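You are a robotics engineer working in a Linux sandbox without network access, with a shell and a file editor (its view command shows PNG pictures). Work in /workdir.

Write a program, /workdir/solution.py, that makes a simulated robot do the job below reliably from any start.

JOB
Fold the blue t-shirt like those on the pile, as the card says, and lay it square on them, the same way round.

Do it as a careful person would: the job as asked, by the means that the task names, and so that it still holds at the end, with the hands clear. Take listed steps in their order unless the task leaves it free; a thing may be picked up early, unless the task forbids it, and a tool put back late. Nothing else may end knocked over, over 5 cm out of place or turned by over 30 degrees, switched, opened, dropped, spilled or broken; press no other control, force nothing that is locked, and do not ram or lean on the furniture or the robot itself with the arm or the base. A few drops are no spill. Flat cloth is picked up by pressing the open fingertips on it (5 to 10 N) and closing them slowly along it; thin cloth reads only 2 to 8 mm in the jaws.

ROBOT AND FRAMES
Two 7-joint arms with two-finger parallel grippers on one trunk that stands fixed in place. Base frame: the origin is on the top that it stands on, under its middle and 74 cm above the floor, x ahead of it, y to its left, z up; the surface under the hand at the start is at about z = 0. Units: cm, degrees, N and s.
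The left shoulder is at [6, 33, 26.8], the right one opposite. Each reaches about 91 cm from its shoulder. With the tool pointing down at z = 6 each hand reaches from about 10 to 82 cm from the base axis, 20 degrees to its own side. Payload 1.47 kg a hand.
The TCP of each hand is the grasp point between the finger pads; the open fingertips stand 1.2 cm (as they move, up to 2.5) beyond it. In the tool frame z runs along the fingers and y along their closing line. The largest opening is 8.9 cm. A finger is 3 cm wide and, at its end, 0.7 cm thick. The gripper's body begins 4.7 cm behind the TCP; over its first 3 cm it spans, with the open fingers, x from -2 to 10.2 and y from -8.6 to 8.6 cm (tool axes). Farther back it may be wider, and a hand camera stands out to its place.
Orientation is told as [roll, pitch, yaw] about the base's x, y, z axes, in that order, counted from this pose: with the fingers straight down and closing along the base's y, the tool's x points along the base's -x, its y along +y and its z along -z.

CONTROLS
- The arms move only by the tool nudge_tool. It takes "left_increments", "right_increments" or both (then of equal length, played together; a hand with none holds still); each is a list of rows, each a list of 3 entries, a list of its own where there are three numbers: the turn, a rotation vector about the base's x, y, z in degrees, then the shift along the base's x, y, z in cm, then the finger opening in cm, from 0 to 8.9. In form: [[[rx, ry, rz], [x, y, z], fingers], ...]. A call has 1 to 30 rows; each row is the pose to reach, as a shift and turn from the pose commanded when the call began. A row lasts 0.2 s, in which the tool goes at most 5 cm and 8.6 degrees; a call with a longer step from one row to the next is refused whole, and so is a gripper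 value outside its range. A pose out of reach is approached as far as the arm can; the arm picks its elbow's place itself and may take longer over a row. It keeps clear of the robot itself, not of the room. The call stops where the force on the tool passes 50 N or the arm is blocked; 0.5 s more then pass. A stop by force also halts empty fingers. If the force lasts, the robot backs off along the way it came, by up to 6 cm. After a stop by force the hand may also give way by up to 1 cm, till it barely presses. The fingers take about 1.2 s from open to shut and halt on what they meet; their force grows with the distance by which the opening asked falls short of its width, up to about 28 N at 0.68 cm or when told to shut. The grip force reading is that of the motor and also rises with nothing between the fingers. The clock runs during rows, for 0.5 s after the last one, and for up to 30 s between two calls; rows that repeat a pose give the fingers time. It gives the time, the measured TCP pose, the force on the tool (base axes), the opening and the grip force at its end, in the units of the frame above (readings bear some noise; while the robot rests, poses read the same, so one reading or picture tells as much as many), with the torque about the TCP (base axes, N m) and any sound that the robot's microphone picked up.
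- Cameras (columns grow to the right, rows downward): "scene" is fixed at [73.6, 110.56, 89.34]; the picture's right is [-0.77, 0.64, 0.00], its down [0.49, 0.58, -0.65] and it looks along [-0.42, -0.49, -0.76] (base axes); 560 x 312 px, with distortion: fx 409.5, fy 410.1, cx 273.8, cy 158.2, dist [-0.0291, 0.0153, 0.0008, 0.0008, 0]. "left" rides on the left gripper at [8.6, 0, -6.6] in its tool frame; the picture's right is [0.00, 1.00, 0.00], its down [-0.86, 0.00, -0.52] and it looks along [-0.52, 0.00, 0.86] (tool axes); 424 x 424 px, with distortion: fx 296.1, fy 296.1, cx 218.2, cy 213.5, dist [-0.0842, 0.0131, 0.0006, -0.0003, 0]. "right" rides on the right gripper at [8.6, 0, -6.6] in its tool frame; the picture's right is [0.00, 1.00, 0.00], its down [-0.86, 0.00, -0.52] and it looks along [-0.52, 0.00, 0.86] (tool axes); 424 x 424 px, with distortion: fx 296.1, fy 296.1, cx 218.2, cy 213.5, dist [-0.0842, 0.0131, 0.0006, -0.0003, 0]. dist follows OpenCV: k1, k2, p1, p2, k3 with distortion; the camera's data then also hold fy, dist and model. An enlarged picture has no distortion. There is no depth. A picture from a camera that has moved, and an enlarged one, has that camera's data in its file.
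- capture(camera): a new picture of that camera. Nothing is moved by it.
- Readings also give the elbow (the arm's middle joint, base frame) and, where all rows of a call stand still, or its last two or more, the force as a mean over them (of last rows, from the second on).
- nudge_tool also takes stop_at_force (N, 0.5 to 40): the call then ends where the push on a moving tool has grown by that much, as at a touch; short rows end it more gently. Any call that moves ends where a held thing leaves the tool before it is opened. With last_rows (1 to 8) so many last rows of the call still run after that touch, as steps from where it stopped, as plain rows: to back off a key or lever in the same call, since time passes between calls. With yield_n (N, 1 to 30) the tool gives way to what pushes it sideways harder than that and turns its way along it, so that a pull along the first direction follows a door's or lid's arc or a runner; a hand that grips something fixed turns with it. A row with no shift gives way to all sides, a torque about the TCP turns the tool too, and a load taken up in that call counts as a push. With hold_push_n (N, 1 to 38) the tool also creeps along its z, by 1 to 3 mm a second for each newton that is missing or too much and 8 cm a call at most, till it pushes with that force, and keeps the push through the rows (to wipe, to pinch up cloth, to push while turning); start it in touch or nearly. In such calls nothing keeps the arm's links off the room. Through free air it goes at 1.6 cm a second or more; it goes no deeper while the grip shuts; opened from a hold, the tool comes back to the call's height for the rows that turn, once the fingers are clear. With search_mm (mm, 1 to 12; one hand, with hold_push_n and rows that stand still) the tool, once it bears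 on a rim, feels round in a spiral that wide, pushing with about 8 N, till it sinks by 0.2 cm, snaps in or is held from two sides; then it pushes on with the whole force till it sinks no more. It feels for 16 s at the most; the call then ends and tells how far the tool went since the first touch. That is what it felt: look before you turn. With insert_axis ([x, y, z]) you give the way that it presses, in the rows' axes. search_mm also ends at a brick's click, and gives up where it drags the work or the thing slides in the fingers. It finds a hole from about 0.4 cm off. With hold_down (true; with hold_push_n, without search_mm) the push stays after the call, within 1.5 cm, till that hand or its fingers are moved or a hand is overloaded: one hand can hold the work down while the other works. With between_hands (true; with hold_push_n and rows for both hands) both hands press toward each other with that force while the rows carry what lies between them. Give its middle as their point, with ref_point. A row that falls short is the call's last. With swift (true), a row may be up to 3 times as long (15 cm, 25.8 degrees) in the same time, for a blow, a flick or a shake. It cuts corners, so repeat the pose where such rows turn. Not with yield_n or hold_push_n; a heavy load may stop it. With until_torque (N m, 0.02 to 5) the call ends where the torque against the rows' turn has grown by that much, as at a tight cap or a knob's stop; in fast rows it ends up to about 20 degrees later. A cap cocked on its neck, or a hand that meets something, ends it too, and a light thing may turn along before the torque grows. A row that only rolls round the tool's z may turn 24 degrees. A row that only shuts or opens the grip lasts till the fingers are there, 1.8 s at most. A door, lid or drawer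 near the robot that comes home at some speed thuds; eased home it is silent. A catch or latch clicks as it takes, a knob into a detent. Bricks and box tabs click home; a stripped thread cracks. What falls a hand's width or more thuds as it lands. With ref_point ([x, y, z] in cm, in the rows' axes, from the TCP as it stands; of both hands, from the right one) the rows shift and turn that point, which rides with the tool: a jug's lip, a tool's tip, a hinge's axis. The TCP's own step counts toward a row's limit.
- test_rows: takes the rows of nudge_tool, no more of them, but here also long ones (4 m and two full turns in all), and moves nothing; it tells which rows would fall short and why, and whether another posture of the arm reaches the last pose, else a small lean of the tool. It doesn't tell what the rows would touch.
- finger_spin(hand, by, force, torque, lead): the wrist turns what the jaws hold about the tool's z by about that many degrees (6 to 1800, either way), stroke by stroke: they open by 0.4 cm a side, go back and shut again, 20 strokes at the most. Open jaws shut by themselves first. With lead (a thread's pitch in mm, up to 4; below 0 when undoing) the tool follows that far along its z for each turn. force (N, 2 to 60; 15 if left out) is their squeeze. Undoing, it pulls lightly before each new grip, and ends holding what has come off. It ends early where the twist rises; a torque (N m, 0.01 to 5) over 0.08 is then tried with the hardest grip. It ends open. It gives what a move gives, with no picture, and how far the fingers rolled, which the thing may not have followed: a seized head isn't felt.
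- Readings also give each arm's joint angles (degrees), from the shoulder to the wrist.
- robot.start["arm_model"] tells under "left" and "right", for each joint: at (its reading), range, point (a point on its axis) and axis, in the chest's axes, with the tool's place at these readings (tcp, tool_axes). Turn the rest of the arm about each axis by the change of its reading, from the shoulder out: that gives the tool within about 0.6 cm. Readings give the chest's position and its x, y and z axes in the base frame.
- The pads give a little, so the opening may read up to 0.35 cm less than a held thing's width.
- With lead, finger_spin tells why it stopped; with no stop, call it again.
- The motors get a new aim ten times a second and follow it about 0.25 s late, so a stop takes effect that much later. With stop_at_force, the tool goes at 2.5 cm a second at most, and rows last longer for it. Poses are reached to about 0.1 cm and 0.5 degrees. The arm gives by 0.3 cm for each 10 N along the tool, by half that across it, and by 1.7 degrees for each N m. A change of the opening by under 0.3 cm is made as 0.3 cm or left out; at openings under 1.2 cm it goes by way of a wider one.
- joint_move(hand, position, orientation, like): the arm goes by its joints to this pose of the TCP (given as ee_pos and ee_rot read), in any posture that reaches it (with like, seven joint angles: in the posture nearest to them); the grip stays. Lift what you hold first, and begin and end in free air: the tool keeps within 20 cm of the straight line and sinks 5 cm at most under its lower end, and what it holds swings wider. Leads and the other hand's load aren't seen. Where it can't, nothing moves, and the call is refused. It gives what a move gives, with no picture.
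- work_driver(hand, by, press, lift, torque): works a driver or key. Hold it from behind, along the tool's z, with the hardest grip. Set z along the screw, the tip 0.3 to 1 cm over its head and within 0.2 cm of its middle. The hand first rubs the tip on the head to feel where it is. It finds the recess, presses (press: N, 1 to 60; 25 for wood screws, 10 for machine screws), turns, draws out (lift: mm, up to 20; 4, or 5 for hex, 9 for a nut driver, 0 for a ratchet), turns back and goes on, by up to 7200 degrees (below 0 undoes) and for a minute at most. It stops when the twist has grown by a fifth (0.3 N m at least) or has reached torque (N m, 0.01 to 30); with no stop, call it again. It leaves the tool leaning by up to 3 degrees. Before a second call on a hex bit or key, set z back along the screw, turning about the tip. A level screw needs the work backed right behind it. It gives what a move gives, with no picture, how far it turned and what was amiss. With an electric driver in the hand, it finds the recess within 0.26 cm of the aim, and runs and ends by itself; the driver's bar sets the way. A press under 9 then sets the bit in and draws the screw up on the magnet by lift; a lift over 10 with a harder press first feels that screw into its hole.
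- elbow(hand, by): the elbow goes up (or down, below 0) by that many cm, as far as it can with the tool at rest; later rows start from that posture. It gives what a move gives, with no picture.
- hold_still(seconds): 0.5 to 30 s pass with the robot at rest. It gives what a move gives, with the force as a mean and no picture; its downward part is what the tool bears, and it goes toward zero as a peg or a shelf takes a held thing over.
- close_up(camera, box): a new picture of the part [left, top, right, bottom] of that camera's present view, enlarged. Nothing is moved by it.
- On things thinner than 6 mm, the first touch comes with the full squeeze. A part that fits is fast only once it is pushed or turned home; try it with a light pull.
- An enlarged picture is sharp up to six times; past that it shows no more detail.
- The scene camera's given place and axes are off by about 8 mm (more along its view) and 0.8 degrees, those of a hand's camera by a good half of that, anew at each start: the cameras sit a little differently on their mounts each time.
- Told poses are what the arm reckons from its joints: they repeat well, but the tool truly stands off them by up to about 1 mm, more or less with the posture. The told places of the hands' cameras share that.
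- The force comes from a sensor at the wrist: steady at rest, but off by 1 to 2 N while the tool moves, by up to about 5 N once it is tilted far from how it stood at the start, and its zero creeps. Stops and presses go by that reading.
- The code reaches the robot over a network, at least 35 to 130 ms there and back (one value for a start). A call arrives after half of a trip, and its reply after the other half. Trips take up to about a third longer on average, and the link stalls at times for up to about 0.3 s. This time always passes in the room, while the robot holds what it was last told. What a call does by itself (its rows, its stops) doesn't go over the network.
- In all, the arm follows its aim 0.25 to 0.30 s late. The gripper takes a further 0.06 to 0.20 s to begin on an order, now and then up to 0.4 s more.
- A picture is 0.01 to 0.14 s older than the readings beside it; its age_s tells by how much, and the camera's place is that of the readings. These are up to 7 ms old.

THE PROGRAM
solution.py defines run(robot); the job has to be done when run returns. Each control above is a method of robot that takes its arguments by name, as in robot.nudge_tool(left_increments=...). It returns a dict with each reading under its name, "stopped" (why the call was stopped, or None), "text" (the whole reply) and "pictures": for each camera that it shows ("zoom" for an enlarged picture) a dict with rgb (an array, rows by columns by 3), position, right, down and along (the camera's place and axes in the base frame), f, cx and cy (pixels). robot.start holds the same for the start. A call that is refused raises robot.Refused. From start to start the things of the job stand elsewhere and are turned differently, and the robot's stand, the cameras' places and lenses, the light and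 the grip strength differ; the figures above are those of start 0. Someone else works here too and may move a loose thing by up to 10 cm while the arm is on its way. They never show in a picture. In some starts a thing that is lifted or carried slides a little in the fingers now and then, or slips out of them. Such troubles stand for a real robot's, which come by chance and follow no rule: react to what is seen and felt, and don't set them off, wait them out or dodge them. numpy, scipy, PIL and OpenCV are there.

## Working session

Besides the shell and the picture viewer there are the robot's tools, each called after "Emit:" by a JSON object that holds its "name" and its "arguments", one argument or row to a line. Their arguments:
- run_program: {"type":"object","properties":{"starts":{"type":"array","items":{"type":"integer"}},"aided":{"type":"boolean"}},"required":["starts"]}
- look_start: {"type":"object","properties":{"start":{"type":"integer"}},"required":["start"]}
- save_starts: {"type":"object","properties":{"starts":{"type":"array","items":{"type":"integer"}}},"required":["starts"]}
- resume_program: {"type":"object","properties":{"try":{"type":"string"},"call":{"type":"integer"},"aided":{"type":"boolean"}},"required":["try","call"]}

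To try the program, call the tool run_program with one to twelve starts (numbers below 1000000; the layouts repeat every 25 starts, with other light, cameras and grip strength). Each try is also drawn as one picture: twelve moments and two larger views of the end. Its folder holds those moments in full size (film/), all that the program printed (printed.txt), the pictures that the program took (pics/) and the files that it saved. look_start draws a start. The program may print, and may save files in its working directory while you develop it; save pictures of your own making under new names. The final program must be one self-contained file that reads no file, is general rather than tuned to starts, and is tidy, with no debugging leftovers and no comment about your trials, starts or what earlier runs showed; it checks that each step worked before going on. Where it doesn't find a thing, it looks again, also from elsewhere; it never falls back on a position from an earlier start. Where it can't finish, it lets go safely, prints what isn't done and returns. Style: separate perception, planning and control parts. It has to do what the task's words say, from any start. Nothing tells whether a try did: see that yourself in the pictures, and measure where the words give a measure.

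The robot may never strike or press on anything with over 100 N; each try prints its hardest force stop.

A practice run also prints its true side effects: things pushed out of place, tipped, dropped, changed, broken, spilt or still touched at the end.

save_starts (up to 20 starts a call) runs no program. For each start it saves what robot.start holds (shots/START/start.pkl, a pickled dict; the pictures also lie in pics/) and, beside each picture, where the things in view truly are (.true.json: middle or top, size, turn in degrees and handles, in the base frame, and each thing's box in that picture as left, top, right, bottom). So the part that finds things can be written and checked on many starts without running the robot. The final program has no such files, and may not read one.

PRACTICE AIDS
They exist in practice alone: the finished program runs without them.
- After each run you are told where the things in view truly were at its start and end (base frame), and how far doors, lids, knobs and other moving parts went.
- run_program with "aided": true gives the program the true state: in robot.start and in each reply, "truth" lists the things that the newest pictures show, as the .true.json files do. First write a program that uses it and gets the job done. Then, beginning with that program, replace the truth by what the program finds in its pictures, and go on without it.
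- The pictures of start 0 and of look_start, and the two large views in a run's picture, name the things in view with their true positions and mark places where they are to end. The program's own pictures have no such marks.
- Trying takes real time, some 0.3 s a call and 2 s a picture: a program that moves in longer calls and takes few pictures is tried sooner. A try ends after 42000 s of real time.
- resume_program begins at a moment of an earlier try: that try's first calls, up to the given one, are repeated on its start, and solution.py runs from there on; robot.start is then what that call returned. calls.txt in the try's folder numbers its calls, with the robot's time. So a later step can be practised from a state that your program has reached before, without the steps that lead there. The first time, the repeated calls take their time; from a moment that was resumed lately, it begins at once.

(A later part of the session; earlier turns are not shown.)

```bash
cd /workdir; diff src_v11/b_sight.py src/b_sight.py; diff src_v11/e_job.py src/e_job.py; cat dev/f4.py; cat dev/mk.sh; cat dev/dbg.py
```

```text
172c172
<     def __init__(self, outline, line, span):
---
>     def __init__(self, outline, line, span, slack):
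173a174
>         self.span, self.slack = span, slack
177,178c178,182
<         self.hem = self.left_sleeve = self.right_sleeve = None
<         if self.reach > 13:
---
>         self.hem = self.collar = self.left_sleeve = self.right_sleeve = None
>         if self.reach < 13:
>             return
>         self.hem = find_hem(outline, line + 10)
>         if self.reach + slack > 49.5 or slack == SLACK["diagonal"]:
180,182c184,193
<         if self.reach > 13 and span > 52:
<             self.hem = find_hem(outline, line + 10)
<             self.left_sleeve = find_sleeve(outline, self.lowest.origin, 1)
---
>             self.left_sleeve = find_sleeve(outline, self.lowest.origin, 1) if span > 52 else None
>         if slack == SLACK["hem"] and span < 51 and not self.hem:
>             middle = Placement([line, outline.points[outline.points[:, 0] > line + 10, 1].mean()], 0)
>             guess = Placement(middle.outer([outline.extent(middle, 0, 0), 0]), 90)
>             collar, miss = find_collar(outline, guess, (-12, 17))
>             self.collar = collar if miss < 1.5 else None
> 
>     def lopsided(self):
>         """Whether the lowest corner lies toward the dropped end, as the second corner of the hem does by the first."""
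>         return 13 < self.lowest.origin[1] - self.dropped.origin[1] < 0.46 * self.span
198c209
<         """Whether the hem's corner and all of the inner fold lie where they should."""
---
>         """Whether the hem and all of the inner fold lie where they should."""
200c211,212
<         return self.skew < 4 and FOLD_HALF - 2 < min(inner) and max(inner) < FOLD_HALF + 1.6
---
>         square = self.skew < 4 and abs(self.hem.angle - 90 - self.angle) < 3.5
>         return square and FOLD_HALF - 2 < min(inner) and max(inner) < FOLD_HALF + 1.6
215a228,230
> 
>     def middle(self, downs):
>         return np.diff(self.sides(downs)).mean() / 2
114,115c114,115
<     def pinch(self, grips, least=both(0.15, 0.15)):
<         """Pinch up at least that much cloth; a hand that gets less tries again farther in."""
---
>     def pinch(self, grips, wanted=both(0.0, 0.0)):
>         """Pinch up cloth; a hand that gets none, or less than the wanted thickness, tries again farther in."""
117c117
<         for approach in (14.0, 4.0, 4.0):
---
>         for approach, share in ((14.0, 1.0), (4.0, 0.9), (4.0, 0.6)):
119c119
<             self.go({hand: Aim(arms.aims[hand].tip - 0.14 * UP) for hand in grips},
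---
>             self.go({hand: Aim(arms.aims[hand].tip - 0.19 * UP) for hand in grips},
122c122
<                      for hand, grip in grips.items() if not arms.holds(hand, least[hand])}
---
>                      for hand, grip in grips.items() if not arms.holds(hand, max(0.15, share * wanted[hand]))}
145c145
<         arms.move(*[{hand: aim, "speed": 11.0, "rows": 3} for aim in (Aim(), *aims)], hold_push_n=7.0)
---
>         arms.move({"rows": 11}, *[{hand: aim, "speed": 11.0, "rows": 4} for aim in aims], hold_push_n=7.0)
278c278,280
<         return Drape(self.look(hand="right"), self.site.edge - DRAPE_INSET, span)
---
>         if span < 51:
>             self.carry({"left": Aim(self.arms.aims["left"].tip + [0, 56 - span, 6])})
>         return Drape(self.look(hand="right"), self.site.edge - DRAPE_INSET, span, slack)
280c282
<     def regrip(self, drape, slack):
---
>     def regrip(self, drape):
282,285c284,287
<         site = self.site
<         if drape.reach < 11 and slack > 12:
<             self.pinch({"right": site.corner_grip("right", drape.dropped)})
<             return 12
---
>         grip = self.site.corner_grip
>         if drape.reach < 11 and drape.slack > SLACK["bunched"]:
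>             self.pinch({"right": grip("right", drape.dropped)})
>             return max(drape.slack - 20, SLACK["bunched"])
287,288c289,290
<             self.pinch({"right": site.corner_grip("right", drape.lowest)})
<             return 37
---
>             self.pinch({"right": grip("right", drape.lowest)})
>             return SLACK["sleeves"]
289a292,294
>         if drape.hem and drape.span > 58:
>             self.pinch(both(grip("left", drape.hem[1], 90), grip("right", drape.dropped)))
>             return SLACK["diagonal"]
291,292c296,297
<             self.pinch(both(site.corner_grip("left", drape.hem[1], 90), site.corner_grip("right", drape.dropped)))
<             return 29
---
>             self.pinch(both(grip("left", drape.hem[1], 90), grip("right", drape.hem[0], 90)))
>             return SLACK["hem"]
294,295c299,305
<             self.pinch(both(site.corner_grip("left", drape.lowest), site.corner_grip("right", drape.dropped)))
<             return 37
---
>             self.pinch(both(grip("left", drape.lowest), grip("right", drape.dropped)))
>             return SLACK["sleeves"]
>         if drape.lopsided() and drape.slack != SLACK["hem"]:
>             self.pinch({"right": grip("right", drape.dropped)})
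>             self.carry({"right": Aim(self.arms.aims["right"].tip + [7, -4, 12])})
>             self.pinch({"left": grip("left", drape.lowest)})
>             return SLACK["hem"]
298c308
<         return 32
---
>         return SLACK["anyhow"]
303,305c313,315
<         Under both sleeves hangs the whole hem. Under a sleeve and the opposite hem corner hangs the other
<         sleeve, with its shoulder and the collar."""
<         slack, by_hem = 32, False
---
>         Under both sleeves hangs the whole hem, and under the hem the collar. Under a sleeve and the opposite
>         hem corner hangs the other sleeve, with its shoulder and the collar."""
>         slack = SLACK["anyhow"]
309,312c319,321
<             diagonal = by_hem or span > 76.5
<             drape = self.drape(span, min(slack, 29) if diagonal else slack)
<             if diagonal and drape.left_sleeve:
<                 shirt = drape.left_sleeve
---
>             drape = self.drape(span, min(slack, SLACK["diagonal"]) if span > 76.5 else slack)
>             shirt = drape.left_sleeve if drape.slack == SLACK["diagonal"] else drape.collar
>             if shirt:
315c324
<             slack, by_hem = self.regrip(drape, slack), bool(drape.hem)
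---
>             slack = self.regrip(drape)
330c339,340
<         self.pinch({hand: self.site.grip(hand, end, shirt.angle) for hand, end in ends.items()})
---
>         self.pinch(both(self.site.grip("left", ends["left"], shirt.angle, 4.0),
>                         self.site.grip("right", ends["right"], shirt.angle)), both(0.0 if overreach else 0.365, 0.0))
341c351
<         for _ in range(4):
---
>         for _ in range(3):
344c354,356
<             if front_up and shirt.lies_true() and not shirt.outline.shows_print():
---
>             if front_up and not shirt.lies_true():
>                 break
>             if front_up and not shirt.outline.shows_print():
407,409c419,420
<         middle = np.diff(strip.sides(np.arange(*trailing, 2))).mean() / 2
<         drift = sideways_shift(flat, arms.picture("scene"), strip, trailing)
<         landing = strip.outer([across + middle + drift - 0.3, trailing.mean()])
---
>         drift = strip.middle(np.arange(*trailing, 2)) + sideways_shift(flat, arms.picture("scene"), strip, trailing)
>         landing = strip.outer([across - strip.middle([7]) + 0.4 * drift - 0.4, trailing.mean()])
446c457
<         lengthwise = {"left": hem + 3.0 - parcel.size[0] / 2, "right": parcel.size[0] / 2 - 2.6}
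---
>         lengthwise = {"left": min(hem + 4.0, 12.5) - parcel.size[0] / 2, "right": parcel.size[0] / 2 - 2.6}
TIME_LIMIT=1000; FILM=()
_run=run
_survey=Job.survey
def _s(j):
    _survey(j); s=j.site; log('site',s.edge,fmt(s.pile),fmt(s.bed)); log('end',s.end,'park',fmt(s.parking),'clear',s.clearing,'stand',fmt(s.stand),'bias',j.arms.camera_bias)
Job.survey=_s
def run(robot):
    log(time.ctime())
    try: _run(robot)
    except Exception: log(traceback.format_exc()[-900:])
    DEV['arms'].picture('scene'); log('END',time.ctime())
_di=Drape.__init__
def _dd(d,*a): _di(d,*a); log('  drape reach',round(d.reach),fmt(d.lowest),'hem',bool(d.hem),'L',bool(d.left_sleeve),'R',bool(d.right_sleeve))
Drape.__init__=_dd
#!/bin/bash
cd /workdir
cat src/[a-e]_*.py dev/dbg.py $1 > solution.py
python -c "exec(open('solution.py').read())"; python -m pyflakes solution.py 2>/dev/null; date


# ---- development only
import time, pickle, json, os, traceback
np.set_printoptions(precision=1,suppress=True,linewidth=200)
def log(*a): print(*a,file=open('log.txt','a'))
Arms.force=lambda s,h:s.to_base.inv().apply(s.state[h+"_wrist_force"])
_call=Arms.call
DEV={}
def _dcall(s,name,**k):
    t=time.time(); s.n=getattr(s,'n',0)+1; DEV['arms']=s
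    try: r=_call(s,name,**k)
    except Trouble as e:
        log(f'#{s.n} REFUSED',e); raise
    if name in('capture','close_up'):
        out=[]
        for th in r.get('truth') or []:
            if th['name']=='blue t-shirt':
                s.P=P=s.to_base.inv().apply(np.array(th['own_corners']+[th['neck']])); out+=['TRUTH',*P,'C',*s.to_base.inv().apply(np.array(th['corners']))[:,:2],'open',th['lies_open'],'top',th['top_z'],{k:v for k,v in th.items() if k not in('name','centre','corners','top_z','own_corners','lies_open','neck','box')} or '']
            elif th['name'].startswith('folded') and th['centre'][2]>2: out+=['PILE',s.to_base.inv().apply(th['centre'])[:2],round(wrap(th['yaw']-90-s.angle,180),1)]
        log(f"#{s.n} pic {k.get('camera')}",*out)
    else:
        extra=[l for l in r['text'].split('\n') if 'reach' in l or 'short' in l or 'sound' in l or 'heard' in l]
        log(f"#{s.n} {name[:5]} real {time.time()-t:.0f} t={s.state['clock']}",*[f"| {h[0]} {s.tip(h)} F{s.force(h)} o{s.state[h+'_opening']} q{[int(q) for q in s.state[h+'_joint angles']]}" for h in HANDS if h+'_increments' in k or k.get('hand')==h],(r.get('stopped') or '')[:110],*extra)
    return r
Arms.call=_dcall
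def fmt(o):
    if isinstance(o,Placement): return f"<{o.origin} {o.angle:.1f} {getattr(o,'size','')}{round(getattr(o,'width',0)) or ''}>"
    if isinstance(o,Aim): return f"Aim({o.tip} y{o.yaw and round(o.yaw)})"
    if isinstance(o,(tuple,list)): return '('+' '.join(fmt(x) for x in o)+')'
    if isinstance(o,dict): return ' '.join(k[0]+':'+fmt(v) for k,v in o.items())
    if isinstance(o,float): return f'{o:.1f}'
    return str(o) if isinstance(o,(str,int,np.ndarray)) else ''
def enc(o):
    if isinstance(o,dict): return {k:enc(v) for k,v in o.items()}
    if isinstance(o,list): return [enc(v) for v in o]
    if type(o).__name__ in globals() and hasattr(o,'__dict__') and not isinstance(o,Rotation): return ('@'+type(o).__name__,enc(o.__dict__))
    return o
def dec(o):
    if isinstance(o,tuple) and len(o)==2 and isinstance(o[0],str) and o[0][0]=='@':
        x=object.__new__(globals()[o[0][1:]]); x.__dict__.update(dec(o[1])); return x
    if isinstance(o,dict): return {k:dec(v) for k,v in o.items()}
    if isinstance(o,list): return [dec(v) for v in o]
    return o
def _wrap(name,f,job=False):
    def g(*a,**k):
        old=DEV.get('step')
        if job:
            j=a[0]; n=getattr(j.arms,'n',0); log('>>',name,fmt(a[1:])); DEV['step']=name if name not in('pinch','look','slide') else DEV.get('step')
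            if name not in('pinch','look','slide'): pickle.dump(enc(dict(angle=j.arms.angle,aims=j.arms.aims,site=j.site,n=n,bias=j.arms.camera_bias)),open(f'ck_{n:03d}_{name}.pkl','wb'))
        try: r=f(*a,**k)
        except Exception as e:
            log('!!',name,repr(e)[:150]); raise
        finally: DEV['step']=old
        if fmt(r): log('  =',name,fmt(r))
        if name in('open_out','fold_outer_side'): prof(r)
        return r
    return g
for _n in list(vars(Job)):
    if _n[0]!='_' and callable(getattr(Job,_n)) and _n not in('go','carry','touch','release','look','view_from','mind_time','look_at_pile','look_at_stack','held_spots','look_at_heap','withdraw','send'): setattr(Job,_n,_wrap(_n,getattr(Job,_n),True))
for _n in 'find_pile find_edge find_collar loose_end tail_end find_hem find_sleeve folding_line free_run sideways_shift next_push find_sleeve_tip'.split():
    if _n in globals(): globals()[_n]=_wrap(_n,globals()[_n])
_pi=Parcel.__init__
def _dpi(p,o): _pi(p,o); log('  parcel',fmt(p),'mark',fmt(p.mark),'collar',p.shows_collar())
Parcel.__init__=_dpi
Parcel.bulge=_wrap('bulge',Parcel.bulge)
Parcel.placed_on=_wrap('placed_on',Parcel.placed_on)
_shirt=TopView.cloth
def _dshirt(v,*a,**k):
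    o=None
    try: o=_shirt(v,*a,**k); return o
    finally:
        A=DEV['arms']; np.savez_compressed(f"top_{A.n:03d}_{DEV['step']}.npz",rgb=v.rgb.astype(np.uint8),o=v.xy[0,0],mask=o.mask if o else is_blue(v.rgb),P=getattr(A,'P',np.zeros((0,3))))
TopView.cloth=_dshirt
_carry=Job.carry
def _dcarry(j,*st,**k):
    try: _carry(j,*st,**k)
    finally:
        if DEV['step'] in FILM: j.arms.picture('scene')
Job.carry=_dcarry
FILM=('stack',);FILM0=('turn_over','lay_out','fold_outer_side','fold_outer_sleeve','fold_across','stack_by_fold','stack_by_sides','stack')
def restore(job,d,ck):
    import glob
    c=dec(pickle.load(open(f'/workdir/runs/{d}/{ck}.pkl','rb')))
    job.arms.set_frame(c['angle']); job.arms.aims=c['aims']; job.site=c['site']; job.arms.camera_bias=c.get('bias',{'left':np.array([0.8,0])}); job.arms.n=c['n']; DEV['arms']=job.arms
def prof(s):
    vs=range(6,66,6); sd=Strip.sides(s,vs); log('  frame',fmt(s),'miss',round(s.miss,1),'len',s.outline.extent(s,90,0),'corner',s.inner(s.corner) if hasattr(s,'corner') else ''); log('  inner',sd[:,0]); log('  outer',sd[:,1]); log('  width',sd.sum(1)); return s
def check(j):
    DEV['step']='check'; s=j.site
    TopView(j.view_from(Site.lookout(s.pile.origin,50)),s.edge,s.pile.origin[1]+np.array([-40,30]),4.5).cloth()
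```

```bash
cd /workdir; ls runs | tail -30; for d in runs/041*_405 runs/041*_410 runs/041*405* runs/041*410*; do [ -f $d/log.txt ] && { echo == $d; grep -n -i -E "^site|^end|force|>> lay_out|>> turn_over|= spread|PILE" $d/log.txt | cut -c1-260 | grep -v TRUTH | head -40; }; done
```

```text
038_start21
038_start22
038_start23
038_start4
038_start5
039_start23
040_start302
040_start304
040_start307
040_start309
040_start312
040_start314
040_start315
040_start317
040_start320
040_start322
040_start323
040_start324
041_start400
041_start401
041_start403
041_start405
041_start406
041_start408
041_start410
041_start413
041_start416
041_start418
041_start419
041_start422
== runs/041_start405
6:  = find_pile <[53.6 29.8] -47.8 >
9:  = find_pile <[53.4 29.2] -47.9 >
12:  = find_pile <[54.6 28.9] -47.9 >
14:  = find_pile <[53.9 28.8] -47.9 >
17:site 41.467374485848566 <[17.6 58.5] -2.7 > <[18.   2.5] 0.0 >
18:end 89.5104086517791 park <[19.3 86.5] 0.0 > clear [21.5 40. ] stand <[23.  8.] 6.0 > bias {'left': array([0.3, 0.6])}
28:>> slide_pile (<[19.3 86.5] 0.0 >)
31:  = find_pile <[17.6 58.4] -2.7 >
34:#17 nudge real 2 t=31.9 | l [16.9 55.5  2.6] F[-0.1  0.4  0.1] o8.88 q[-18, 16, 25, 131, -12, 34, 58] stopped in row 9 (left hand): the force on the tool changed by as much as was asked; the commanded pose now li
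42:  = find_pile <[19.4 85.8] 1.7 >
54:#32 nudge real 33 t=64.5 | r [ 4.2 25.8  0.3] F[0.2 0.8 2.1] o3.96 q[-53, -44, 121, 116, 50, 49, 35] stopped in row 6 (right hand): the force on the tool changed by as much as was asked; the commanded pose now l
66:#41 nudge real 31 t=90.3 | l [12.1 31.   0.5] F[-0.7  0.1  2.9] o3.96 q[16, -3, 22, 161, 4, 21, 55] stopped in row 6 (left hand): the force on the tool changed by as much as was asked; the commanded pose now li
72:#44 nudge real 65 t=101.6 | l [44.4 74.  56. ] F[-1.3 -3.6 -0.1] o0.44 q[5, 27, 6, 55, -5, 35, 57] | r [44.4  9.1 56. ] F[ 0.3  2.1 -0.4] o0.28 q[-29, -7, 35, 58, 5, 127, -35] stopped in row 14 (left hand): the force on the tool changed by as much as was as
73:  = spread 64.8
83:FORCE hem corner
89:#53 nudge real 15 t=125.4 | r [30.9 22.3  0.2] F[0.3 0.6 1.8] o4.04 q[39, 12, 0, 141, 0, 26, 46] stopped in row 7 (right hand): the force on the tool changed by as much as was asked; the commanded pose now l
100:#61 nudge real 33 t=151.3 | l [15.2 44.4  0.5] F[-0.7  0.4  2. ] o4.0 q[-9, 7, 27, 147, -8, 25, 18] stopped in row 6 (left hand): the force on the tool changed by as much as was asked; the commanded pose now li
104:#64 nudge real 91 t=163.0 | l [44.6 78.3 56. ] F[-1.7 -3.8  0.2] o0.36 q[-3, 32, 16, 55, -17, 25, 60] | r [44.5  4.6 56. ] F[ 0.3  2.2 -0.7] o0.24 q[30, -13, -14, 66, -3, 126, -31] stopped in row 20 (left hand): the force on the tool changed by as much as 
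105:  = spread 73.6
117:#71 nudge real 54 t=182.1 | r [25.7 31.8  0.2] F[0.5 0.6 1.4] o4.0 q[30, 26, 16, 119, -12, 35, 50] stopped in row 7 (right hand): the force on the tool changed by as much as was asked; the commanded pose now l
122:#74 nudge real 69 t=192.8 | l [44.4 74.9 56. ] F[-1.3 -3.3  0.1] o0.32 q[0, 28, 15, 54, -12, 34, 58] | r [44.4  8.1 56.1] F[ 0.3  1.6 -0.5] o0.32 q[12, -7, 0, 60, 0, 126, -31] stopped in row 15 (left hand): the force on the tool changed by as much as was a
123:  = spread 66.7
137:#83 nudge real 43 t=220.4 | l [25.  64.8  0.2] F[-0.3  0.1  1.3] o4.0 q[-14, 38, 22, 100, -19, 44, -27] stopped in row 7 (left hand): the force on the tool changed by as much as was asked; the commanded pose now li
138:#84 nudge real 59 t=222.2 | r [ 9.6 10.2  0.4] F[0.1 0.3 2.2] o4.0 q[74, 1, 1, 155, 0, 23, -52] stopped in row 6 (right hand): the force on the tool changed by as much as was asked; the commanded pose now l
143:#87 nudge real 160 t=234.3 | l [44.5 78.  55.9] F[-1.6 -3.2  0.2] o0.36 q[0, 31, 10, 54, -10, 27, 56] | r [44.5  5.  56.1] F[ 0.1  1.7 -0.7] o0.32 q[43, -13, -23, 65, -6, 127, -27] stopped in row 19 (left hand): the force on the tool changed by as much as 
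144:  = spread 73.0
155:#94 nudge real 58 t=255.6 | r [25.3 37.1  0.3] F[0.2 0.2 1.7] o3.52 q[35, 34, 12, 106, -10, 41, -38] stopped in row 7 (right hand): the force on the tool changed by as much as was asked; the commanded pose now l
159:#97 nudge real 126 t=269.6 | l [44.4 73.6 56. ] F[-1.8 -3.6  0.7] o0.36 q[2, 27, 10, 55, -7, 36, 57] | r [44.4  9.4 56. ] F[ 0.3  1.9 -0.7] o0.44 q[13, -5, 0, 58, 0, 126, -31] stopped in row 17 (left hand): the force on the tool changed by as much as was a
160:  = spread 64.3
162:>> lay_out (63 6.5)
164:#99 nudge real 126 t=279.2 | l [11.2 71.2  3.6] F[-2.7 -2.8  3.5] o0.36 q[-14, 24, 5, 115, -4, 39, 38] | r [5.3 8.1 1.9] F[0.5 0.9 0.3] o0.44 q[39, 1, 40, 151, 16, 30, 21] stopped in row 8 (left hand): the force on the tool passed its limit at 90 N (the re
165:!! lay_out Trouble('stopped in row 8 (left hand): the force on the tool passed its limit at 90 N (the readings are from after the stop); the commanded pose is no
166:!! open_out Trouble('stopped in row 8 (left hand): the force on the tool passed its limit at 90 N (the readings are from after the stop); the commanded pose is no
167:!! attempt Trouble('stopped in row 8 (left hand): the force on the tool passed its limit at 90 N (the readings are from after the stop); the commanded pose is no
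181:>> slide_pile (<[19.3 86.5] 0.0 >)
184:  = find_pile <[19.7 87.2] 4.8 >
196:#118 nudge real 72 t=323.9 | r [22.1 46.9  1.1] F[-0.1  0.8  3.1] o4.0 q[37, 52, 18, 73, -17, 56, -56] stopped in row 5 (right hand): the force on the tool changed by as much as was asked; the commanded pose now l
207:#126 nudge real 50 t=348.7 | l [17.8 31.6  0.4] F[-0.2  0.2  2. ] o4.0 q[15, 6, 22, 149, -5, 24, 48] stopped in row 6 (left hand): the force on the tool changed by as much as was asked; the commanded pose now li
213:#129 nudge real 101 t=360.5 | l [44.4 74.2 55.9] F[-1.3 -3.  -0.1] o0.32 q[3, 27, 8, 55, -6, 35, 56] | r [44.4  8.9 56. ] F[ 0.2  1.6 -0.5] o0.28 q[21, -6, -6, 59, 0, 126, -30] stopped in row 15 (left hand): the force on the tool changed by as much as was 
214:  = spread 65.2
== runs/041_start410
6:  = find_pile <[51.4 23.7] -44.2 >
9:  = find_pile <[51.8 23.2] -44.0 >
12:  = find_pile <[51.7 23.8] -44.1 >
14:  = find_pile <[51.9 23.6] -43.9 >
17:site 41.95361804415012 <[20.2 53.3] 0.9 > <[18.5  2.3] 0.0 >
18:end 89.3109346659504 park <[21.6 86.3] 0.0 > clear [22. 39.] stand <[23.5  8. ] 3.0 > bias {'left': array([-0.3,  0. ])}
28:>> slide_pile (<[21.6 86.3] 0.0 >)
31:  = find_pile <[20.3 53.3] 0.9 >
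34:#17 nudge real 2 t=34.9 | l [19.8 50.3  2.6] F[-0.  -0.1  0.1] o8.88 q[-21, 16, 35, 132, -17, 35, 72] stopped in row 9 (left hand): the force on the tool changed by as much as was asked; the commanded pose now li
42:  = find_pile <[21.3 85.1] 5.4 >
54:#32 nudge real 34 t=67.9 | r [ 8.1 31.8  0.4] F[0.5 0.2 2.3] o3.96 q[-67, -46, 126, 107, 47, 51, 66] stopped in row 6 (right hand): the force on the tool changed by as much as was asked; the commanded pose now l
65:#40 nudge real 29 t=91.0 | l [21.5 36.1  0.2] F[-0.1  0.2  1.6] o4.01 q[47, 12, -13, 140, 6, 27, -9] stopped in row 7 (left hand): the force on the tool changed by as much as was asked; the commanded pose now li
71:#43 nudge real 63 t=106.5 | l [45.  77.2 56. ] F[-1.3 -1.7 -1.2] o0.36 q[23, 32, -28, 54, 26, 29, 39] | r [45.   5.4 55.9] F[ 0.6  1.8 -0.6] o0.36 q[-67, 32, 135, 61, -34, 137, 0] stopped in row 19 (left hand): the force on the tool changed by as much as wa
72:  = spread 71.8
85:#51 nudge real 30 t=130.7 | l [30.9 59.9  0.2] F[0.1 0.2 1.3] o3.96 q[14, 38, -2, 97, 2, 44, -86] stopped in row 7 (left hand): the force on the tool changed by as much as was asked; the commanded pose now li
86:#52 nudge real 38 t=132.4 | r [10.  12.5  0.8] F[ 0.3 -0.6  2.6] o4.01 q[50, 3, 23, 151, -4, 24, 107] stopped in row 6 (right hand): the force on the tool changed by as much as was asked; the commanded pose now l
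91:#55 nudge real 100 t=146.5 | l [45.  75.4 56. ] F[-1.1 -2.2 -1.9] o0.29 q[19, 30, -19, 54, 16, 33, 45] | r [44.9  7.3 56. ] F[ 0.5  1.1 -0.6] o0.36 q[42, -9, -23, 62, -4, 126, -29] stopped in row 19 (right hand): the force on the tool changed by as much as 
92:  = spread 68.0
101:FORCE hem corner
107:#64 nudge real 26 t=168.4 | r [25.  20.3  0.2] F[ 0.1 -0.   1.7] o3.96 q[35, 9, 12, 144, -5, 25, 59] stopped in row 7 (right hand): the force on the tool changed by as much as was asked; the commanded pose now l
118:#72 nudge real 34 t=194.4 | l [16.2 40.5  0.4] F[ 0.2 -0.1  2.2] o4.01 q[13, 6, 11, 148, -2, 24, -6] stopped in row 6 (left hand): the force on the tool changed by as much as was asked; the commanded pose now li
122:#75 nudge real 85 t=207.6 | l [45.  79.6 56. ] F[-1.1 -1.6 -2. ] o0.36 q[5, 32, 0, 55, -1, 20, 52] | r [44.9  3.1 56. ] F[ 0.5  1.3 -0.3] o0.29 q[20, -14, -8, 67, -2, 126, -35] stopped in row 23 (right hand): the force on the tool changed by as much as was
123:  = spread 76.5
135:#82 nudge real 70 t=227.9 | r [32.1 35.2  0.2] F[ 0.4 -0.   1.5] o4.01 q[34, 30, 5, 110, -4, 38, 30] stopped in row 7 (right hand): the force on the tool changed by as much as was asked; the commanded pose now l
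140:#85 nudge real 116 t=241.6 | l [44.9 76.1 56. ] F[-0.9 -1.8 -2.2] o0.31 q[7, 29, 0, 55, 0, 30, 53] | r [44.9  6.5 56. ] F[ 0.6  1.5 -0.8] o0.36 q[18, -9, -5, 62, -1, 126, -33] stopped in row 16 (right hand): the force on the tool changed by as much as was 
141:  = spread 69.6
154:#93 nudge real 44 t=265.8 | l [26.  66.7  0.3] F[-0.1  0.1  1.4] o4.03 q[-4, 39, 10, 96, -8, 44, -35] stopped in row 7 (left hand): the force on the tool changed by as much as was asked; the commanded pose now li
155:#94 nudge real 61 t=267.6 | r [15.3 11.5  0.4] F[ 0.7 -0.7  2.8] o4.03 q[50, 0, 16, 157, 0, 22, 82] stopped in row 6 (right hand): the force on the tool changed by as much as was asked; the commanded pose now l
160:#97 nudge real 156 t=284.4 | l [44.9 79.4 56. ] F[-0.6 -1.8 -1.5] o0.24 q[6, 32, -1, 55, 0, 21, 51] | r [44.9  3.3 56. ] F[ 0.3  1.3 -0.9] o0.43 q[50, -17, -27, 67, -9, 127, -26] stopped in row 22 (left hand): the force on the tool changed by as much as wa
161:  = spread 76.2
172:#104 nudge real 63 t=304.1 | r [26.7 39.1  0.3] F[-0.1  0.   1.8] o3.53 q[34, 37, 13, 100, -11, 43, -40] stopped in row 6 (right hand): the force on the tool changed by as much as was asked; the commanded pose now l
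176:#107 nudge real 83 t=314.2 | l [44.9 72.1 56. ] F[-0.9 -1.5 -1.2] o0.24 q[10, 26, 0, 54, 0, 39, 54] | r [45.  10.5 56. ] F[ 0.2  1.1 -0.4] o0.41 q[12, -2, 1, 55, 0, 126, -30] stopped in row 14 (right hand): the force on the tool changed by as much as was a
177:  = spread 61.7
179:>> lay_out (60.7 6.5)
188:>> turn_over (<[19.3  1.9] -0.4 > 0.0)
191:#115 nudge real 26 t=338.1 | l [34.8 66.   0.2] F[ 0.8 -0.1  1.8] o4.01 q[12, 50, -4, 75, 4, 53, 51] stopped in row 7 (left hand): the force on the tool changed by as much as was asked; the commanded pose now li
192:#116 nudge real 39 t=340.0 | r [34.5  7.4  0.2] F[0.4 0.3 1.9] o3.53 q[15, -9, 17, 168, 8, 21, -20] stopped in row 6 (right hand): the force on the tool changed by as much as was asked; the commanded pose now l
197:#120 nudge real 50 t=349.4 | l [45.  72.7 55.9] F[-0.6 -2.6 -1.2] o0.41 q[12, 27, -4, 55, 3, 37, 52] | r [44.9  9.8 56. ] F[ 0.1  1.8 -0.4] o0.31 q[14, -3, 0, 56, 0, 126, -31] stopped in row 6 (right hand): the force on the tool changed by as much as was a
198:  = spread 62.9
199:>> lay_out (61.9 0.0)
```

```bash
cd /workdir; for d in runs/041_start405 runs/041_start410; do echo == $d; grep -n -A7 ">> lay_out" $d/log.txt | cut -c1-330 | grep -v "= find" ; done; echo; for d in runs/03[3-9]* runs/04*; do [ -f $d/log.txt ] && echo $d $(grep -E "^site" $d/log.txt | cut -c1-80) $(grep -E "^end" $d/log.txt | cut -c1-50); done | sed -E 's/([0-9]+\.[0-9])[0-9]+/\1/g' | awk '{print}' | tail -90
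```

```text
== runs/041_start405
162:>> lay_out (63 6.5)
163-#98 nudge real 243 t=276.5 | l [ 7.3 70.1 13.7] F[-0.2 -0.5 -1.3] o0.36 q[-10, 15, 2, 108, -12, 63, 42] | r [7.2 8.1 2.7] F[0.7 1.  0.1] o0.44 q[39, -4, 41, 154, 11, 29, 26] 
164-#99 nudge real 126 t=279.2 | l [11.2 71.2  3.6] F[-2.7 -2.8  3.5] o0.36 q[-14, 24, 5, 115, -4, 39, 38] | r [5.3 8.1 1.9] F[0.5 0.9 0.3] o0.44 q[39, 1, 40, 151, 16, 30, 21] stopped in row 8 (left hand): the force on the tool passed its limit at 90 N (the readings are from after the 
165-!! lay_out Trouble('stopped in row 8 (left hand): the force on the tool passed its limit at 90 N (the readings are from after the stop); the commanded pose is no
166-!! open_out Trouble('stopped in row 8 (left hand): the force on the tool passed its limit at 90 N (the readings are from after the stop); the commanded pose is no
167-!! attempt Trouble('stopped in row 8 (left hand): the force on the tool passed its limit at 90 N (the readings are from after the stop); the commanded pose is no
168->> attempt ()
169->> pick_up ()
--
311:>> lay_out (63 6.5)
312-#191 nudge real 148 t=567.2 | l [ 7.3 70.1 13.7] F[-0.2 -0.9 -1.5] o0.32 q[1, 15, -10, 108, -8, 63, 39] | r [7.2 8.1 2.6] F[0.4 1.  0.3] o0.48 q[31, -4, 50, 154, 13, 29, 25] 
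313-#192 nudge real 49 t=569.5 | l [10.9 71.2  3.4] F[-3.6 -3.5 14.4] o0.32 q[-4, 23, -5, 116, 3, 38, 32] | r [5.3 8.2 1.9] F[0.6 1.1 0.7] o0.48 q[30, 1, 49, 151, 15, 29, 21] 
314-#193 nudge real 51 t=571.5 | l [13.2 70.5 16.4] F[-0.5 -0.4 -0.6] o2.52 q[-3, 15, -5, 103, 2, 61, 34] | r [ 3.7  8.1 13.7] F[-0.1  0.4  0.5] o2.48 q[28, -19, 47, 141, 32, 60, 10] 
315-#194 nudge real 10 t=576.1 | l [20.4 42.5 56. ] F[-0.1 -1.1  0.5] o8.88 q[9, -4, 4, 65, 16, 106, -25] | r [ 58.7 -18.   35. ] F[0.2 0.4 0.4] o8.88 q[11, -41, -33, 120, -22, 95, -17] 
316-#195 joint real 1 t=577.4 | r [ 58.7 -18.   34.9] F[0.1 0.3 0.5] o8.88 q[-12, -34, -20, 121, -11, 91, -29] 
317-#196 pic left TRUTH [37.5 72.3  1.3] [ 9.8 71.7  0.3] [20.6 21.   1.1] [ 43.6  19.9 -10.8] [18.3  5.6  0.2] C [3.8 6.5] [42.7 12. ] [38.5 72.4] [ 6.2 69.8] open 0.69 top 3.4 
--
331:>> lay_out (61.2 0.0)
332-#204 nudge real 102 t=605.3 | l [ 7.3 69.3  2.7] F[-0.1 -0.6 -0.8] o0.4 q[3, 25, -12, 114, -6, 48, 40] | r [7.2 8.  2.7] F[0.6 0.8 0.2] o0.36 q[39, -4, 41, 154, 12, 29, 26] 
333-#205 nudge real 15 t=606.2 | l [ 5.3 69.2  2. ] F[ 0.4 -0.5 -0.9] o0.4 q[3, 24, -13, 116, -8, 47, 41] | r [5.3 8.1 2. ] F[0.3 0.8 0.5] o0.36 q[39, 0, 40, 151, 17, 30, 20] 
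334-#206 nudge real 21 t=608.7 | l [ 3.8 69.3 13.9] F[-0.3 -0.  -1. ] o2.52 q[3, 12, -14, 112, -9, 63, 38] | r [ 3.8  8.1 14. ] F[0.1 0.4 0.3] o2.48 q[39, -17, 37, 141, 28, 59, 13] 
335-#207 nudge real 4 t=613.3 | l [20.4 42.6 56. ] F[-0.1 -0.8  0.4] o8.88 q[18, -4, -3, 65, 15, 106, -25] | r [ 58.6 -17.9  35. ] F[0.1 0.2 0.2] o8.84 q[19, -45, -37, 119, -26, 98, -12] 
336-#208 joint real 1 t=614.9 | r [ 58.6 -18.   35. ] F[0.2 0.4 0.5] o8.84 q[-12, -34, -20, 121, -11, 91, -30] 
337-#209 pic left TRUTH [10.8 71.2  1. ] [40.5 72.   1.5] [ 45.1  18.7 -10.6] [23.9 18.   1.4] [17.9  4.6  0.2] C [4.4 5.5] [42.3 10.7] [40.5 72. ] [ 2.6 70.9] open 0.73 top 2.3 
== runs/041_start410
179:>> lay_out (60.7 6.5)
180-#108 nudge real 185 t=320.9 | l [ 7.8 67.6 13.8] F[ 0.8 -0.6  0. ] o0.24 q[2, 11, -9, 113, -8, 62, 42] | r [7.7 7.9 2.6] F[0.5 0.1 0.1] o0.41 q[38, -5, 43, 155, 11, 29, 27] 
181-#109 nudge real 81 t=323.2 | l [11.3 68.4  2.6] F[ 0.3 -0.7 -0.1] o0.24 q[-3, 21, -5, 120, 3, 36, 34] | r [5.8 7.9 1.9] F[ 0.8 -0.   0.3] o0.41 q[38, 0, 41, 152, 15, 30, 22] 
182-#110 nudge real 54 t=325.3 | l [13.8 68.2 17.3] F[-0.  -0.3 -0.5] o2.52 q[-1, 11, -5, 108, 1, 60, 38] | r [ 4.2  7.9 13.7] F[ 0.7 -0.4  0.2] o2.47 q[38, -18, 38, 143, 27, 58, 13] 
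183-#111 nudge real 5 t=330.0 | l [21.  42.3 56. ] F[ 0.1  0.2 -0.4] o8.83 q[10, -4, 3, 65, 15, 106, -24] | r [ 58.5 -18.   35. ] F[ 0.2 -0.2  0. ] o8.88 q[18, -45, -36, 119, -25, 98, -12] 
184-#112 joint real 1 t=331.4 | r [ 58.6 -18.   35. ] F[ 0.4 -0.4  0.2] o8.88 q[-12, -34, -20, 121, -11, 91, -29] 
185-#113 pic left TRUTH [43.  68.5 -0.1] [14.2 63.9  1.8] [19.3 20.2  1.2] [ 42.8  15.8 -12.5] [19.2  3.5  0.2] C [4.3 5.7] [42.5  8.3] [44.  68.8] [ 7.2 67.5] open 0.71 top 3.9 
--
199:>> lay_out (61.9 0.0)
200-#121 nudge real 211 t=356.1 | l [ 8.5 70.2  3.9] F[ 5.6 -4.  18.8] o0.41 q[4, 24, -13, 113, -5, 48, 40] | r [7.7 7.9 2.7] F[0.6 0.8 0.1] o0.31 q[40, -5, 41, 155, 10, 29, 27] 
201-#122 nudge real 47 t=357.2 | l [ 6.9 70.2  3.5] F[-0.8 -2.  -3.6] o0.36 q[4, 24, -14, 115, -7, 47, 40] | r [5.9 8.  2.1] F[0.5 1.1 0.3] o0.31 q[40, 0, 40, 152, 15, 30, 22] stopped in row 1 (left hand): the force on the tool passed its limit at 66 N (the readings are from after the 
202-!! lay_out Trouble('stopped in row 1 (left hand): the force on the tool passed its limit at 66 N (the readings are from after the stop); the commanded pose is no
203-!! turn_over Trouble('stopped in row 1 (left hand): the force on the tool passed its limit at 66 N (the readings are from after the stop); the commanded pose is no
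204-!! open_out Trouble('stopped in row 1 (left hand): the force on the tool passed its limit at 66 N (the readings are from after the stop); the commanded pose is no
205-!! attempt Trouble('stopped in row 1 (left hand): the force on the tool passed its limit at 66 N (the readings are from after the stop); the commanded pose is no
206-CAP

runs/033_start15 site 52.0 <[27.9 56.1] -0.8 > <[ 28.6 -12.9] 0.0 > stand <[ 33.6 -2
runs/033_start17 site 36.4 <[12.9 72.5] -3.9 > <[10.4 7.5] 0.0 > stand <[17.9 17.
runs/033_start19 site 36.3 <[11.4 85.3] 2.0 > <[10.4 7.5] 0.0 > stand <[17.9 17. ]
runs/033_start2 site 41.7 <[21.6 65.1] 1.1 > <[15.8 6.5] 0.0 > stand <[23.3 8. ]
runs/033_start23 site 56.6 <[34.9 48. ] 4.2 > <[ 30.6 -14. ] 0.0 > stand <[ 38.1 -20
runs/033_start24 site 36.9 <[14.2 64.7] -0.0 > <[11. 7.7] 0.0 > stand <[18.5 16. ]
runs/033_start3 site 42.2 <[21.1 80.3] 1.7 > <[16.2 6.5] 0.0 > stand <[23.7 8. ]
runs/033_start4 site 37.1 <[15.5 83.2] 4.2 > <[11.1 7.5] 0.0 > stand <[18.6 16. ]
runs/033_start5 site 41.5 <[17.5 58.6] -2.7 > <[18.1 2.6] 0.0 > stand <[22.1 8. ]
runs/034_start51 site 42.3 <[21.6 62.2] 4.1 > <[16.4 6. ] 0.0 > end 99.1 park <[22.9 93.5] 0.0 > clea
runs/034_start53 site 41.9 <[20.6 80.3] 2.0 > <[16. 6.5] 0.0 > end 109.7 park <[21.6 94. ] 0.0 > cle
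runs/034_start58 site 41.8 <[16.8 61.7] 2.9 > <[15.9 6.5] 0.0 > end 101.7 park <[18.7 94. ] 0.0 > cle
runs/034_start60 site 41.6 <[20.1 53.5] 0.9 > <[18.2 2.5] 0.0 > end 89.4 park <[22.2 86.5] 0.0 > clea
runs/034_start63 site 36.6 <[12.2 65.8] 5.4 > <[10.7 7.8] 0.0 > end 94.7 park <[14.5 91.8] 0.0 > clea
runs/034_start65 site 51.9 <[27.8 55.9] -0.7 > <[ 28.5 -13.1] 0.0 > end 94.9 park <[33.5 74.4] 0.0 > clea
runs/034_start71 site 36.2 <[12.2 78.3] -2.7 > <[10.2 7.5] 0.0 > end 114.7 park <[14.7 95. ] 0.0 > cle
runs/034_start72 site 41.2 <[19.2 72.5] 9.1 > <[15.2 6.5] 0.0 > end 104.4 park <[20.9 94. ] 0.0 > cle
runs/034_start73 site 56.3 <[34.3 48.3] 4.2 > <[ 30.4 -14.2] 0.0 > end 84.2 park <[36. 73.3] 0.0 > clea
runs/034_start75 site 62.2 <[40.3 70.7] -4.8 > <[ 36.2 -13.5] 0.0 > end 110.7 park <[41.7 74. ] 0.0 > cle
runs/034_start81 site 36.4 <[15.5 57. ] 2.7 > <[10.4 7.5] 0.0 > end 95.9 park <[17.9 93. ] 0.0 > clea
runs/034_start86 site 52.1 <[29. 64.8] -0.2 > <[ 28.7 -13.2] 0.0 > end 94.7 park <[33.7 74.3] 0.0 > clea
runs/035_start111 site 51.7 <[28.8 65.1] -0.1 > <[ 28.2 -12.9] 0.0 > end 94.5 park <[33.2 74.6] 0.0 > clea
runs/035_start25 site 61.0 <[39. 71.6] -4.6 > <[ 35. -12.5] 0.0 > end 110.0 park <[40.5 75. ] 0.0 > cle
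runs/035_start52 site 41.0 <[21.2 65.8] 1.2 > <[15. 7.] 0.0 > end 99.8 park <[22.5 94.5] 0.0 > clea
runs/035_start54 site 37.5 <[15.8 83. ] 4.4 > <[11.6 7.5] 0.0 > end 114.5 park <[17.2 95. ] 0.0 > clea
runs/035_start57 site 41.3 <[18.6 63.4] -4.8 > <[15.3 6.5] 0.0 > end 99.8 park <[21. 94.] 0.0 > clear
runs/035_start59 site 37.1 <[16.7 60.4] 1.4 > <[11.2 7.4] 0.0 > end 94.8 park <[18.7 91.9] 0.0 > clea
runs/035_start62 site 36.8 <[15.1 64. ] 4.0 > <[10.8 7.5] 0.0 > end 95.0 park <[16.4 92. ] 0.0 > clea
runs/035_start64 site 37.2 <[14.6 68.6] -0.7 > <[11.2 7.5] 0.0 > end 99.5 park <[16.9 95. ] 0.0 > clea
runs/035_start67 site 36.6 <[13.6 72.6] -3.9 > <[10.7 7.5] 0.0 > end 104.6 park <[14.5 95. ] 0.0 > cle
runs/035_start70 site 41.9 <[18.3 64.6] -1.8 > <[16. 6.5] 0.0 > end 101.6 park <[20.6 94. ] 0.0 > cle
runs/035_start90 site 51.7 <[27.7 56.2] -0.7 > <[ 28.3 -12.8] 0.0 > end 94.6 park <[33.3 74.7] 0.0 > clear
runs/035_start98 site 56.6 <[34.4 48.4] 4.2 > <[ 30.6 -14.1] 0.0 > end 84.9 park <[36.2 73.4] 0.0 > clea
runs/036_start200 site 62.2 <[40.3 71.2] -4.7 > <[ 36.2 -13. ] 0.0 > end 111.1 park <[41.7 74.5] 0.0 > clea
runs/036_start201 site 42.1 <[21.3 62.2] 4.2 > <[16.2 6.5] 0.0 > end 99.7 park <[22.7 94. ] 0.0 > clea
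runs/036_start203 site 41.7 <[20.7 80.6] 2.1 > <[15.8 6.5] 0.0 > end 111.1 park <[21.4 94. ] 0.0 > cle
runs/036_start205 site 41.5 <[17.8 58.5] -2.6 > <[18.1 2.5] 0.0 > end 89.5 park <[19.3 86.5] 0.0 > clear
runs/036_start206 site 37.4 <[16.3 56.7] 2.7 > <[11.4 7.7] 0.0 > end 95.2 park <[17.1 92.2] 0.0 > clea
runs/036_start208 site 41.9 <[16.9 61.6] 3.0 > <[15.9 6.5] 0.0 > end 99.5 park <[18.7 94. ] 0.0 > clea
runs/036_start210 site 42.3 <[20.5 53.2] 0.9 > <[18.9 2.7] 0.0 > end 89.7 park <[22.9 86.7] 0.0 > clea
runs/036_start211 site 52.0 <[29.3 65. ] -0.3 > <[ 28.6 -13. ] 0.0 > end 94.4 park <[33.6 74.5] 0.0 > clea
runs/036_start213 site 37.6 <[13.1 65.7] 5.5 > <[11.6 7.7] 0.0 > end 94.7 park <[15.4 91.7] 0.0 > clea
runs/036_start216 site 41.7 <[20.9 67.4] 2.1 > <[15.8 6.5] 0.0 > end 104.8 park <[22.3 94. ] 0.0 > cle
runs/036_start218 site 42.3 <[20.8 78.4] -0.9 > <[16.4 6. ] 0.0 > end 109.9 park <[22.9 93.5] 0.0 > cle
runs/036_start219 site 36.3 <[11.6 85.3] 1.7 > <[10.3 7.5] 0.0 > end 114.7 park <[14.1 95. ] 0.0 > cle
runs/037_start0 site 62.1 <[40.3 71.1] -4.8 > <[ 36.1 -13. ] 0.0 > stand <[ 41.6 -
runs/037_start16 site 41.5 <[20.9 67.7] 2.1 > <[15.6 6.5] 0.0 > stand <[23.1 8. ]
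runs/037_start18 site 41.0 <[19.6 78.7] -1.2 > <[15.1 7. ] 0.0 > stand <[22.6 8.
runs/037_start2 site 41.7 <[21.5 65.2] 1.3 > <[15.8 6.5] 0.0 > stand <[23.3 8. ]
runs/037_start20 site 41.6 <[18.1 65. ] -1.7 > <[15.6 6.5] 0.0 > stand <[23.1 8. ]
runs/037_start22 site 40.8 <[18.3 72.5] 9.2 > <[14.8 7. ] 0.0 > stand <[22.3 8. ]
runs/037_start5 site 41.5 <[17.5 58.6] -2.8 > <[18.1 2.6] 0.0 > stand <[22.1 8. ]
runs/037_start7 site 41.6 <[18.9 63.3] -4.9 > <[15.6 6.5] 0.0 > stand <[23.1 8. ]
runs/038_start0 site 62.0 <[40.2 71.1] -4.7 > <[ 36. -13.] 0.0 > stand <[ 41.5 -20.
runs/038_start10 site 41.7 <[19.9 53.6] 1.0 > <[18.3 3.1] 0.0 > stand <[23.3 8. ]
runs/038_start11 site 52.1 <[29.1 65.1] -0.0 > <[ 28.6 -12.9] 0.0 > stand <[ 33.6 -1
runs/038_start13 site 36.4 <[11.9 65.9] 5.5 > <[10.4 7.4] 0.0 > stand <[17.9 16. ]
runs/038_start15 site 52.0 <[27.8 56.1] -0.8 > <[ 28.5 -12.9] 0.0 > stand <[ 33.5 -
runs/038_start16 site 41.6 <[20.9 67.7] 2.2 > <[15.6 6.5] 0.0 > stand <[23.1 8. ]
runs/038_start18 site 41.0 <[19.6 78.7] -1.1 > <[15.1 7. ] 0.0 > stand <[22.6 8. ]
runs/038_start21 site 36.7 <[12.8 78.3] -2.9 > <[10.8 7.5] 0.0 > stand <[18.3 16. ]
runs/038_start22 site 40.8 <[18.3 72.4] 9.2 > <[14.9 7. ] 0.0 > stand <[22.4 8. ]
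runs/038_start23 site 56.6 <[35. 47.9] 4.2 > <[ 30.6 -14.1] 0.0 > stand <[ 38.1 -20
runs/038_start4 site 37.1 <[15.5 83.2] 4.1 > <[11.2 7.5] 0.0 > stand <[18.7 16. ]
runs/038_start5 site 41.5 <[17.5 58.6] -2.7 > <[18.1 2.6] 0.0 > stand <[22.1 8. ]
runs/039_start23
runs/040_start302 site 41.8 <[21.9 65.2] 1.2 > <[15.8 6.5] 0.0 > end 99.6 park <[23.3 94. ] 0.0 > clea
runs/040_start304 site 36.8 <[15.7 83.7] 4.3 > <[10.9 7.5] 0.0 > end 116.2 park <[16.5 95. ] 0.0 > cle
runs/040_start307 site 41.9 <[19.1 63.3] -4.7 > <[16. 6.5] 0.0 > end 101.7 park <[20.6 94. ] 0.0 > cle
runs/040_start309 site 36.6 <[16.3 60.5] 1.4 > <[10.7 7.5] 0.0 > end 95.0 park <[18.2 92. ] 0.0 > clea
runs/040_start312 site 36.8 <[15.4 63.8] 3.9 > <[10.9 7.8] 0.0 > end 94.8 park <[16.5 91.8] 0.0 > clea
runs/040_start314 site 36.9 <[14.4 68.7] -0.5 > <[10.9 7.5] 0.0 > end 99.6 park <[16.6 95. ] 0.0 > clea
runs/040_start315 site 51.9 <[27.8 56.1] -0.8 > <[ 28.5 -12.9] 0.0 > end 94.5 park <[33.5 74.6] 0.0 > clea
runs/040_start317 site 35.8 <[12.6 72.6] -3.9 > <[9.9 7.5] 0.0 > end 105.1 park <[14.4 95. ] 0.0 > cle
runs/040_start320 site 42.0 <[18.6 64.5] -1.8 > <[16.1 6.5] 0.0 > end 99.5 park <[20.7 94. ] 0.0 > clea
runs/040_start322 site 42.3 <[20.3 72.3] 9.1 > <[16.3 6. ] 0.0 > end 104.3 park <[22. 93.5] 0.0 > clear
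runs/040_start323 site 56.3 <[34.4 48.4] 4.1 > <[ 30.3 -14.1] 0.0 > end 84.3 park <[36. 73.4] 0.0 > clea
runs/040_start324 site 37.0 <[14.4 64.7] -0.3 > <[11. 7.7] 0.0 > end 94.7 park <[16.7 91.7] 0.0 > clea
runs/041_start400 site 61.4 <[39.3 71.5] -4.7 > <[ 35.5 -12.5] 0.0 > end 110.4 park <[40. 75.] 0.0 > clear
runs/041_start401 site 41.5 <[20.5 62.2] 4.1 > <[15.6 6.5] 0.0 > end 100.2 park <[21.2 94. ] 0.0 > cle
runs/041_start403 site 43.0 <[21.7 79.8] 1.6 > <[17. 6.] 0.0 > end 109.2 park <[23.5 93.5] 0.0 > cle
runs/041_start405 site 41.4 <[17.6 58.5] -2.7 > <[18. 2.5] 0.0 > end 89.5 park <[19.3 86.5] 0.0 > clear
runs/041_start406 site 36.8 <[15.8 57. ] 2.5 > <[10.8 7.5] 0.0 > end 96.0 park <[16.5 93. ] 0.0 > clea
runs/041_start408 site 41.6 <[16.8 61.8] 3.0 > <[15.6 6.5] 0.0 > end 99.8 park <[18.4 94. ] 0.0 > clea
runs/041_start410 site 41.9 <[20.2 53.3] 0.9 > <[18.5 2.3] 0.0 > end 89.3 park <[21.6 86.3] 0.0 > clear
runs/041_start413 site 37.8 <[13.2 65.5] 5.5 > <[11.8 7.5] 0.0 > end 94.4 park <[15.6 91.5] 0.0 > clear
runs/041_start416 site 41.7 <[20.8 67.5] 2.1 > <[15.8 6.5] 0.0 > end 104.9 park <[22.3 94. ] 0.0 > cle
runs/041_start418 site 42.8 <[21. 77.8] -1.1 > <[16.9 6. ] 0.0 > end 109.3 park <[23.4 93.5] 0.0 > cle
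runs/041_start419 site 37.2 <[12.1 84.5] 1.9 > <[11.3 7.5] 0.0 > end 116.0 park <[15.1 95. ] 0.0 > cle
runs/041_start422 site 40.9 <[18.5 72.5] 9.3 > <[14.9 7. ] 0.0 > end 105.5 park <[20.6 94.5] 0.0 > clea
```

```bash
cd /workdir; grep -l "passed its limit" runs/03[3-9]*/log.txt runs/04*/log.txt | while read f; do echo $f; grep -n "passed its limit" $f | grep "^[0-9]*:#" | cut -c1-300; done
```

```text
runs/041_start405/log.txt
164:#99 nudge real 126 t=279.2 | l [11.2 71.2  3.6] F[-2.7 -2.8  3.5] o0.36 q[-14, 24, 5, 115, -4, 39, 38] | r [5.3 8.1 1.9] F[0.5 0.9 0.3] o0.44 q[39, 1, 40, 151, 16, 30, 21] stopped in row 8 (left hand): the force on the tool passed its limit at 90 N (the readings are from after the 
runs/041_start410/log.txt
201:#122 nudge real 47 t=357.2 | l [ 6.9 70.2  3.5] F[-0.8 -2.  -3.6] o0.36 q[4, 24, -14, 115, -7, 47, 40] | r [5.9 8.  2.1] F[0.5 1.1 0.3] o0.31 q[40, 0, 40, 152, 15, 30, 22] stopped in row 1 (left hand): the force on the tool passed its limit at 66 N (the readings are from after the 
```

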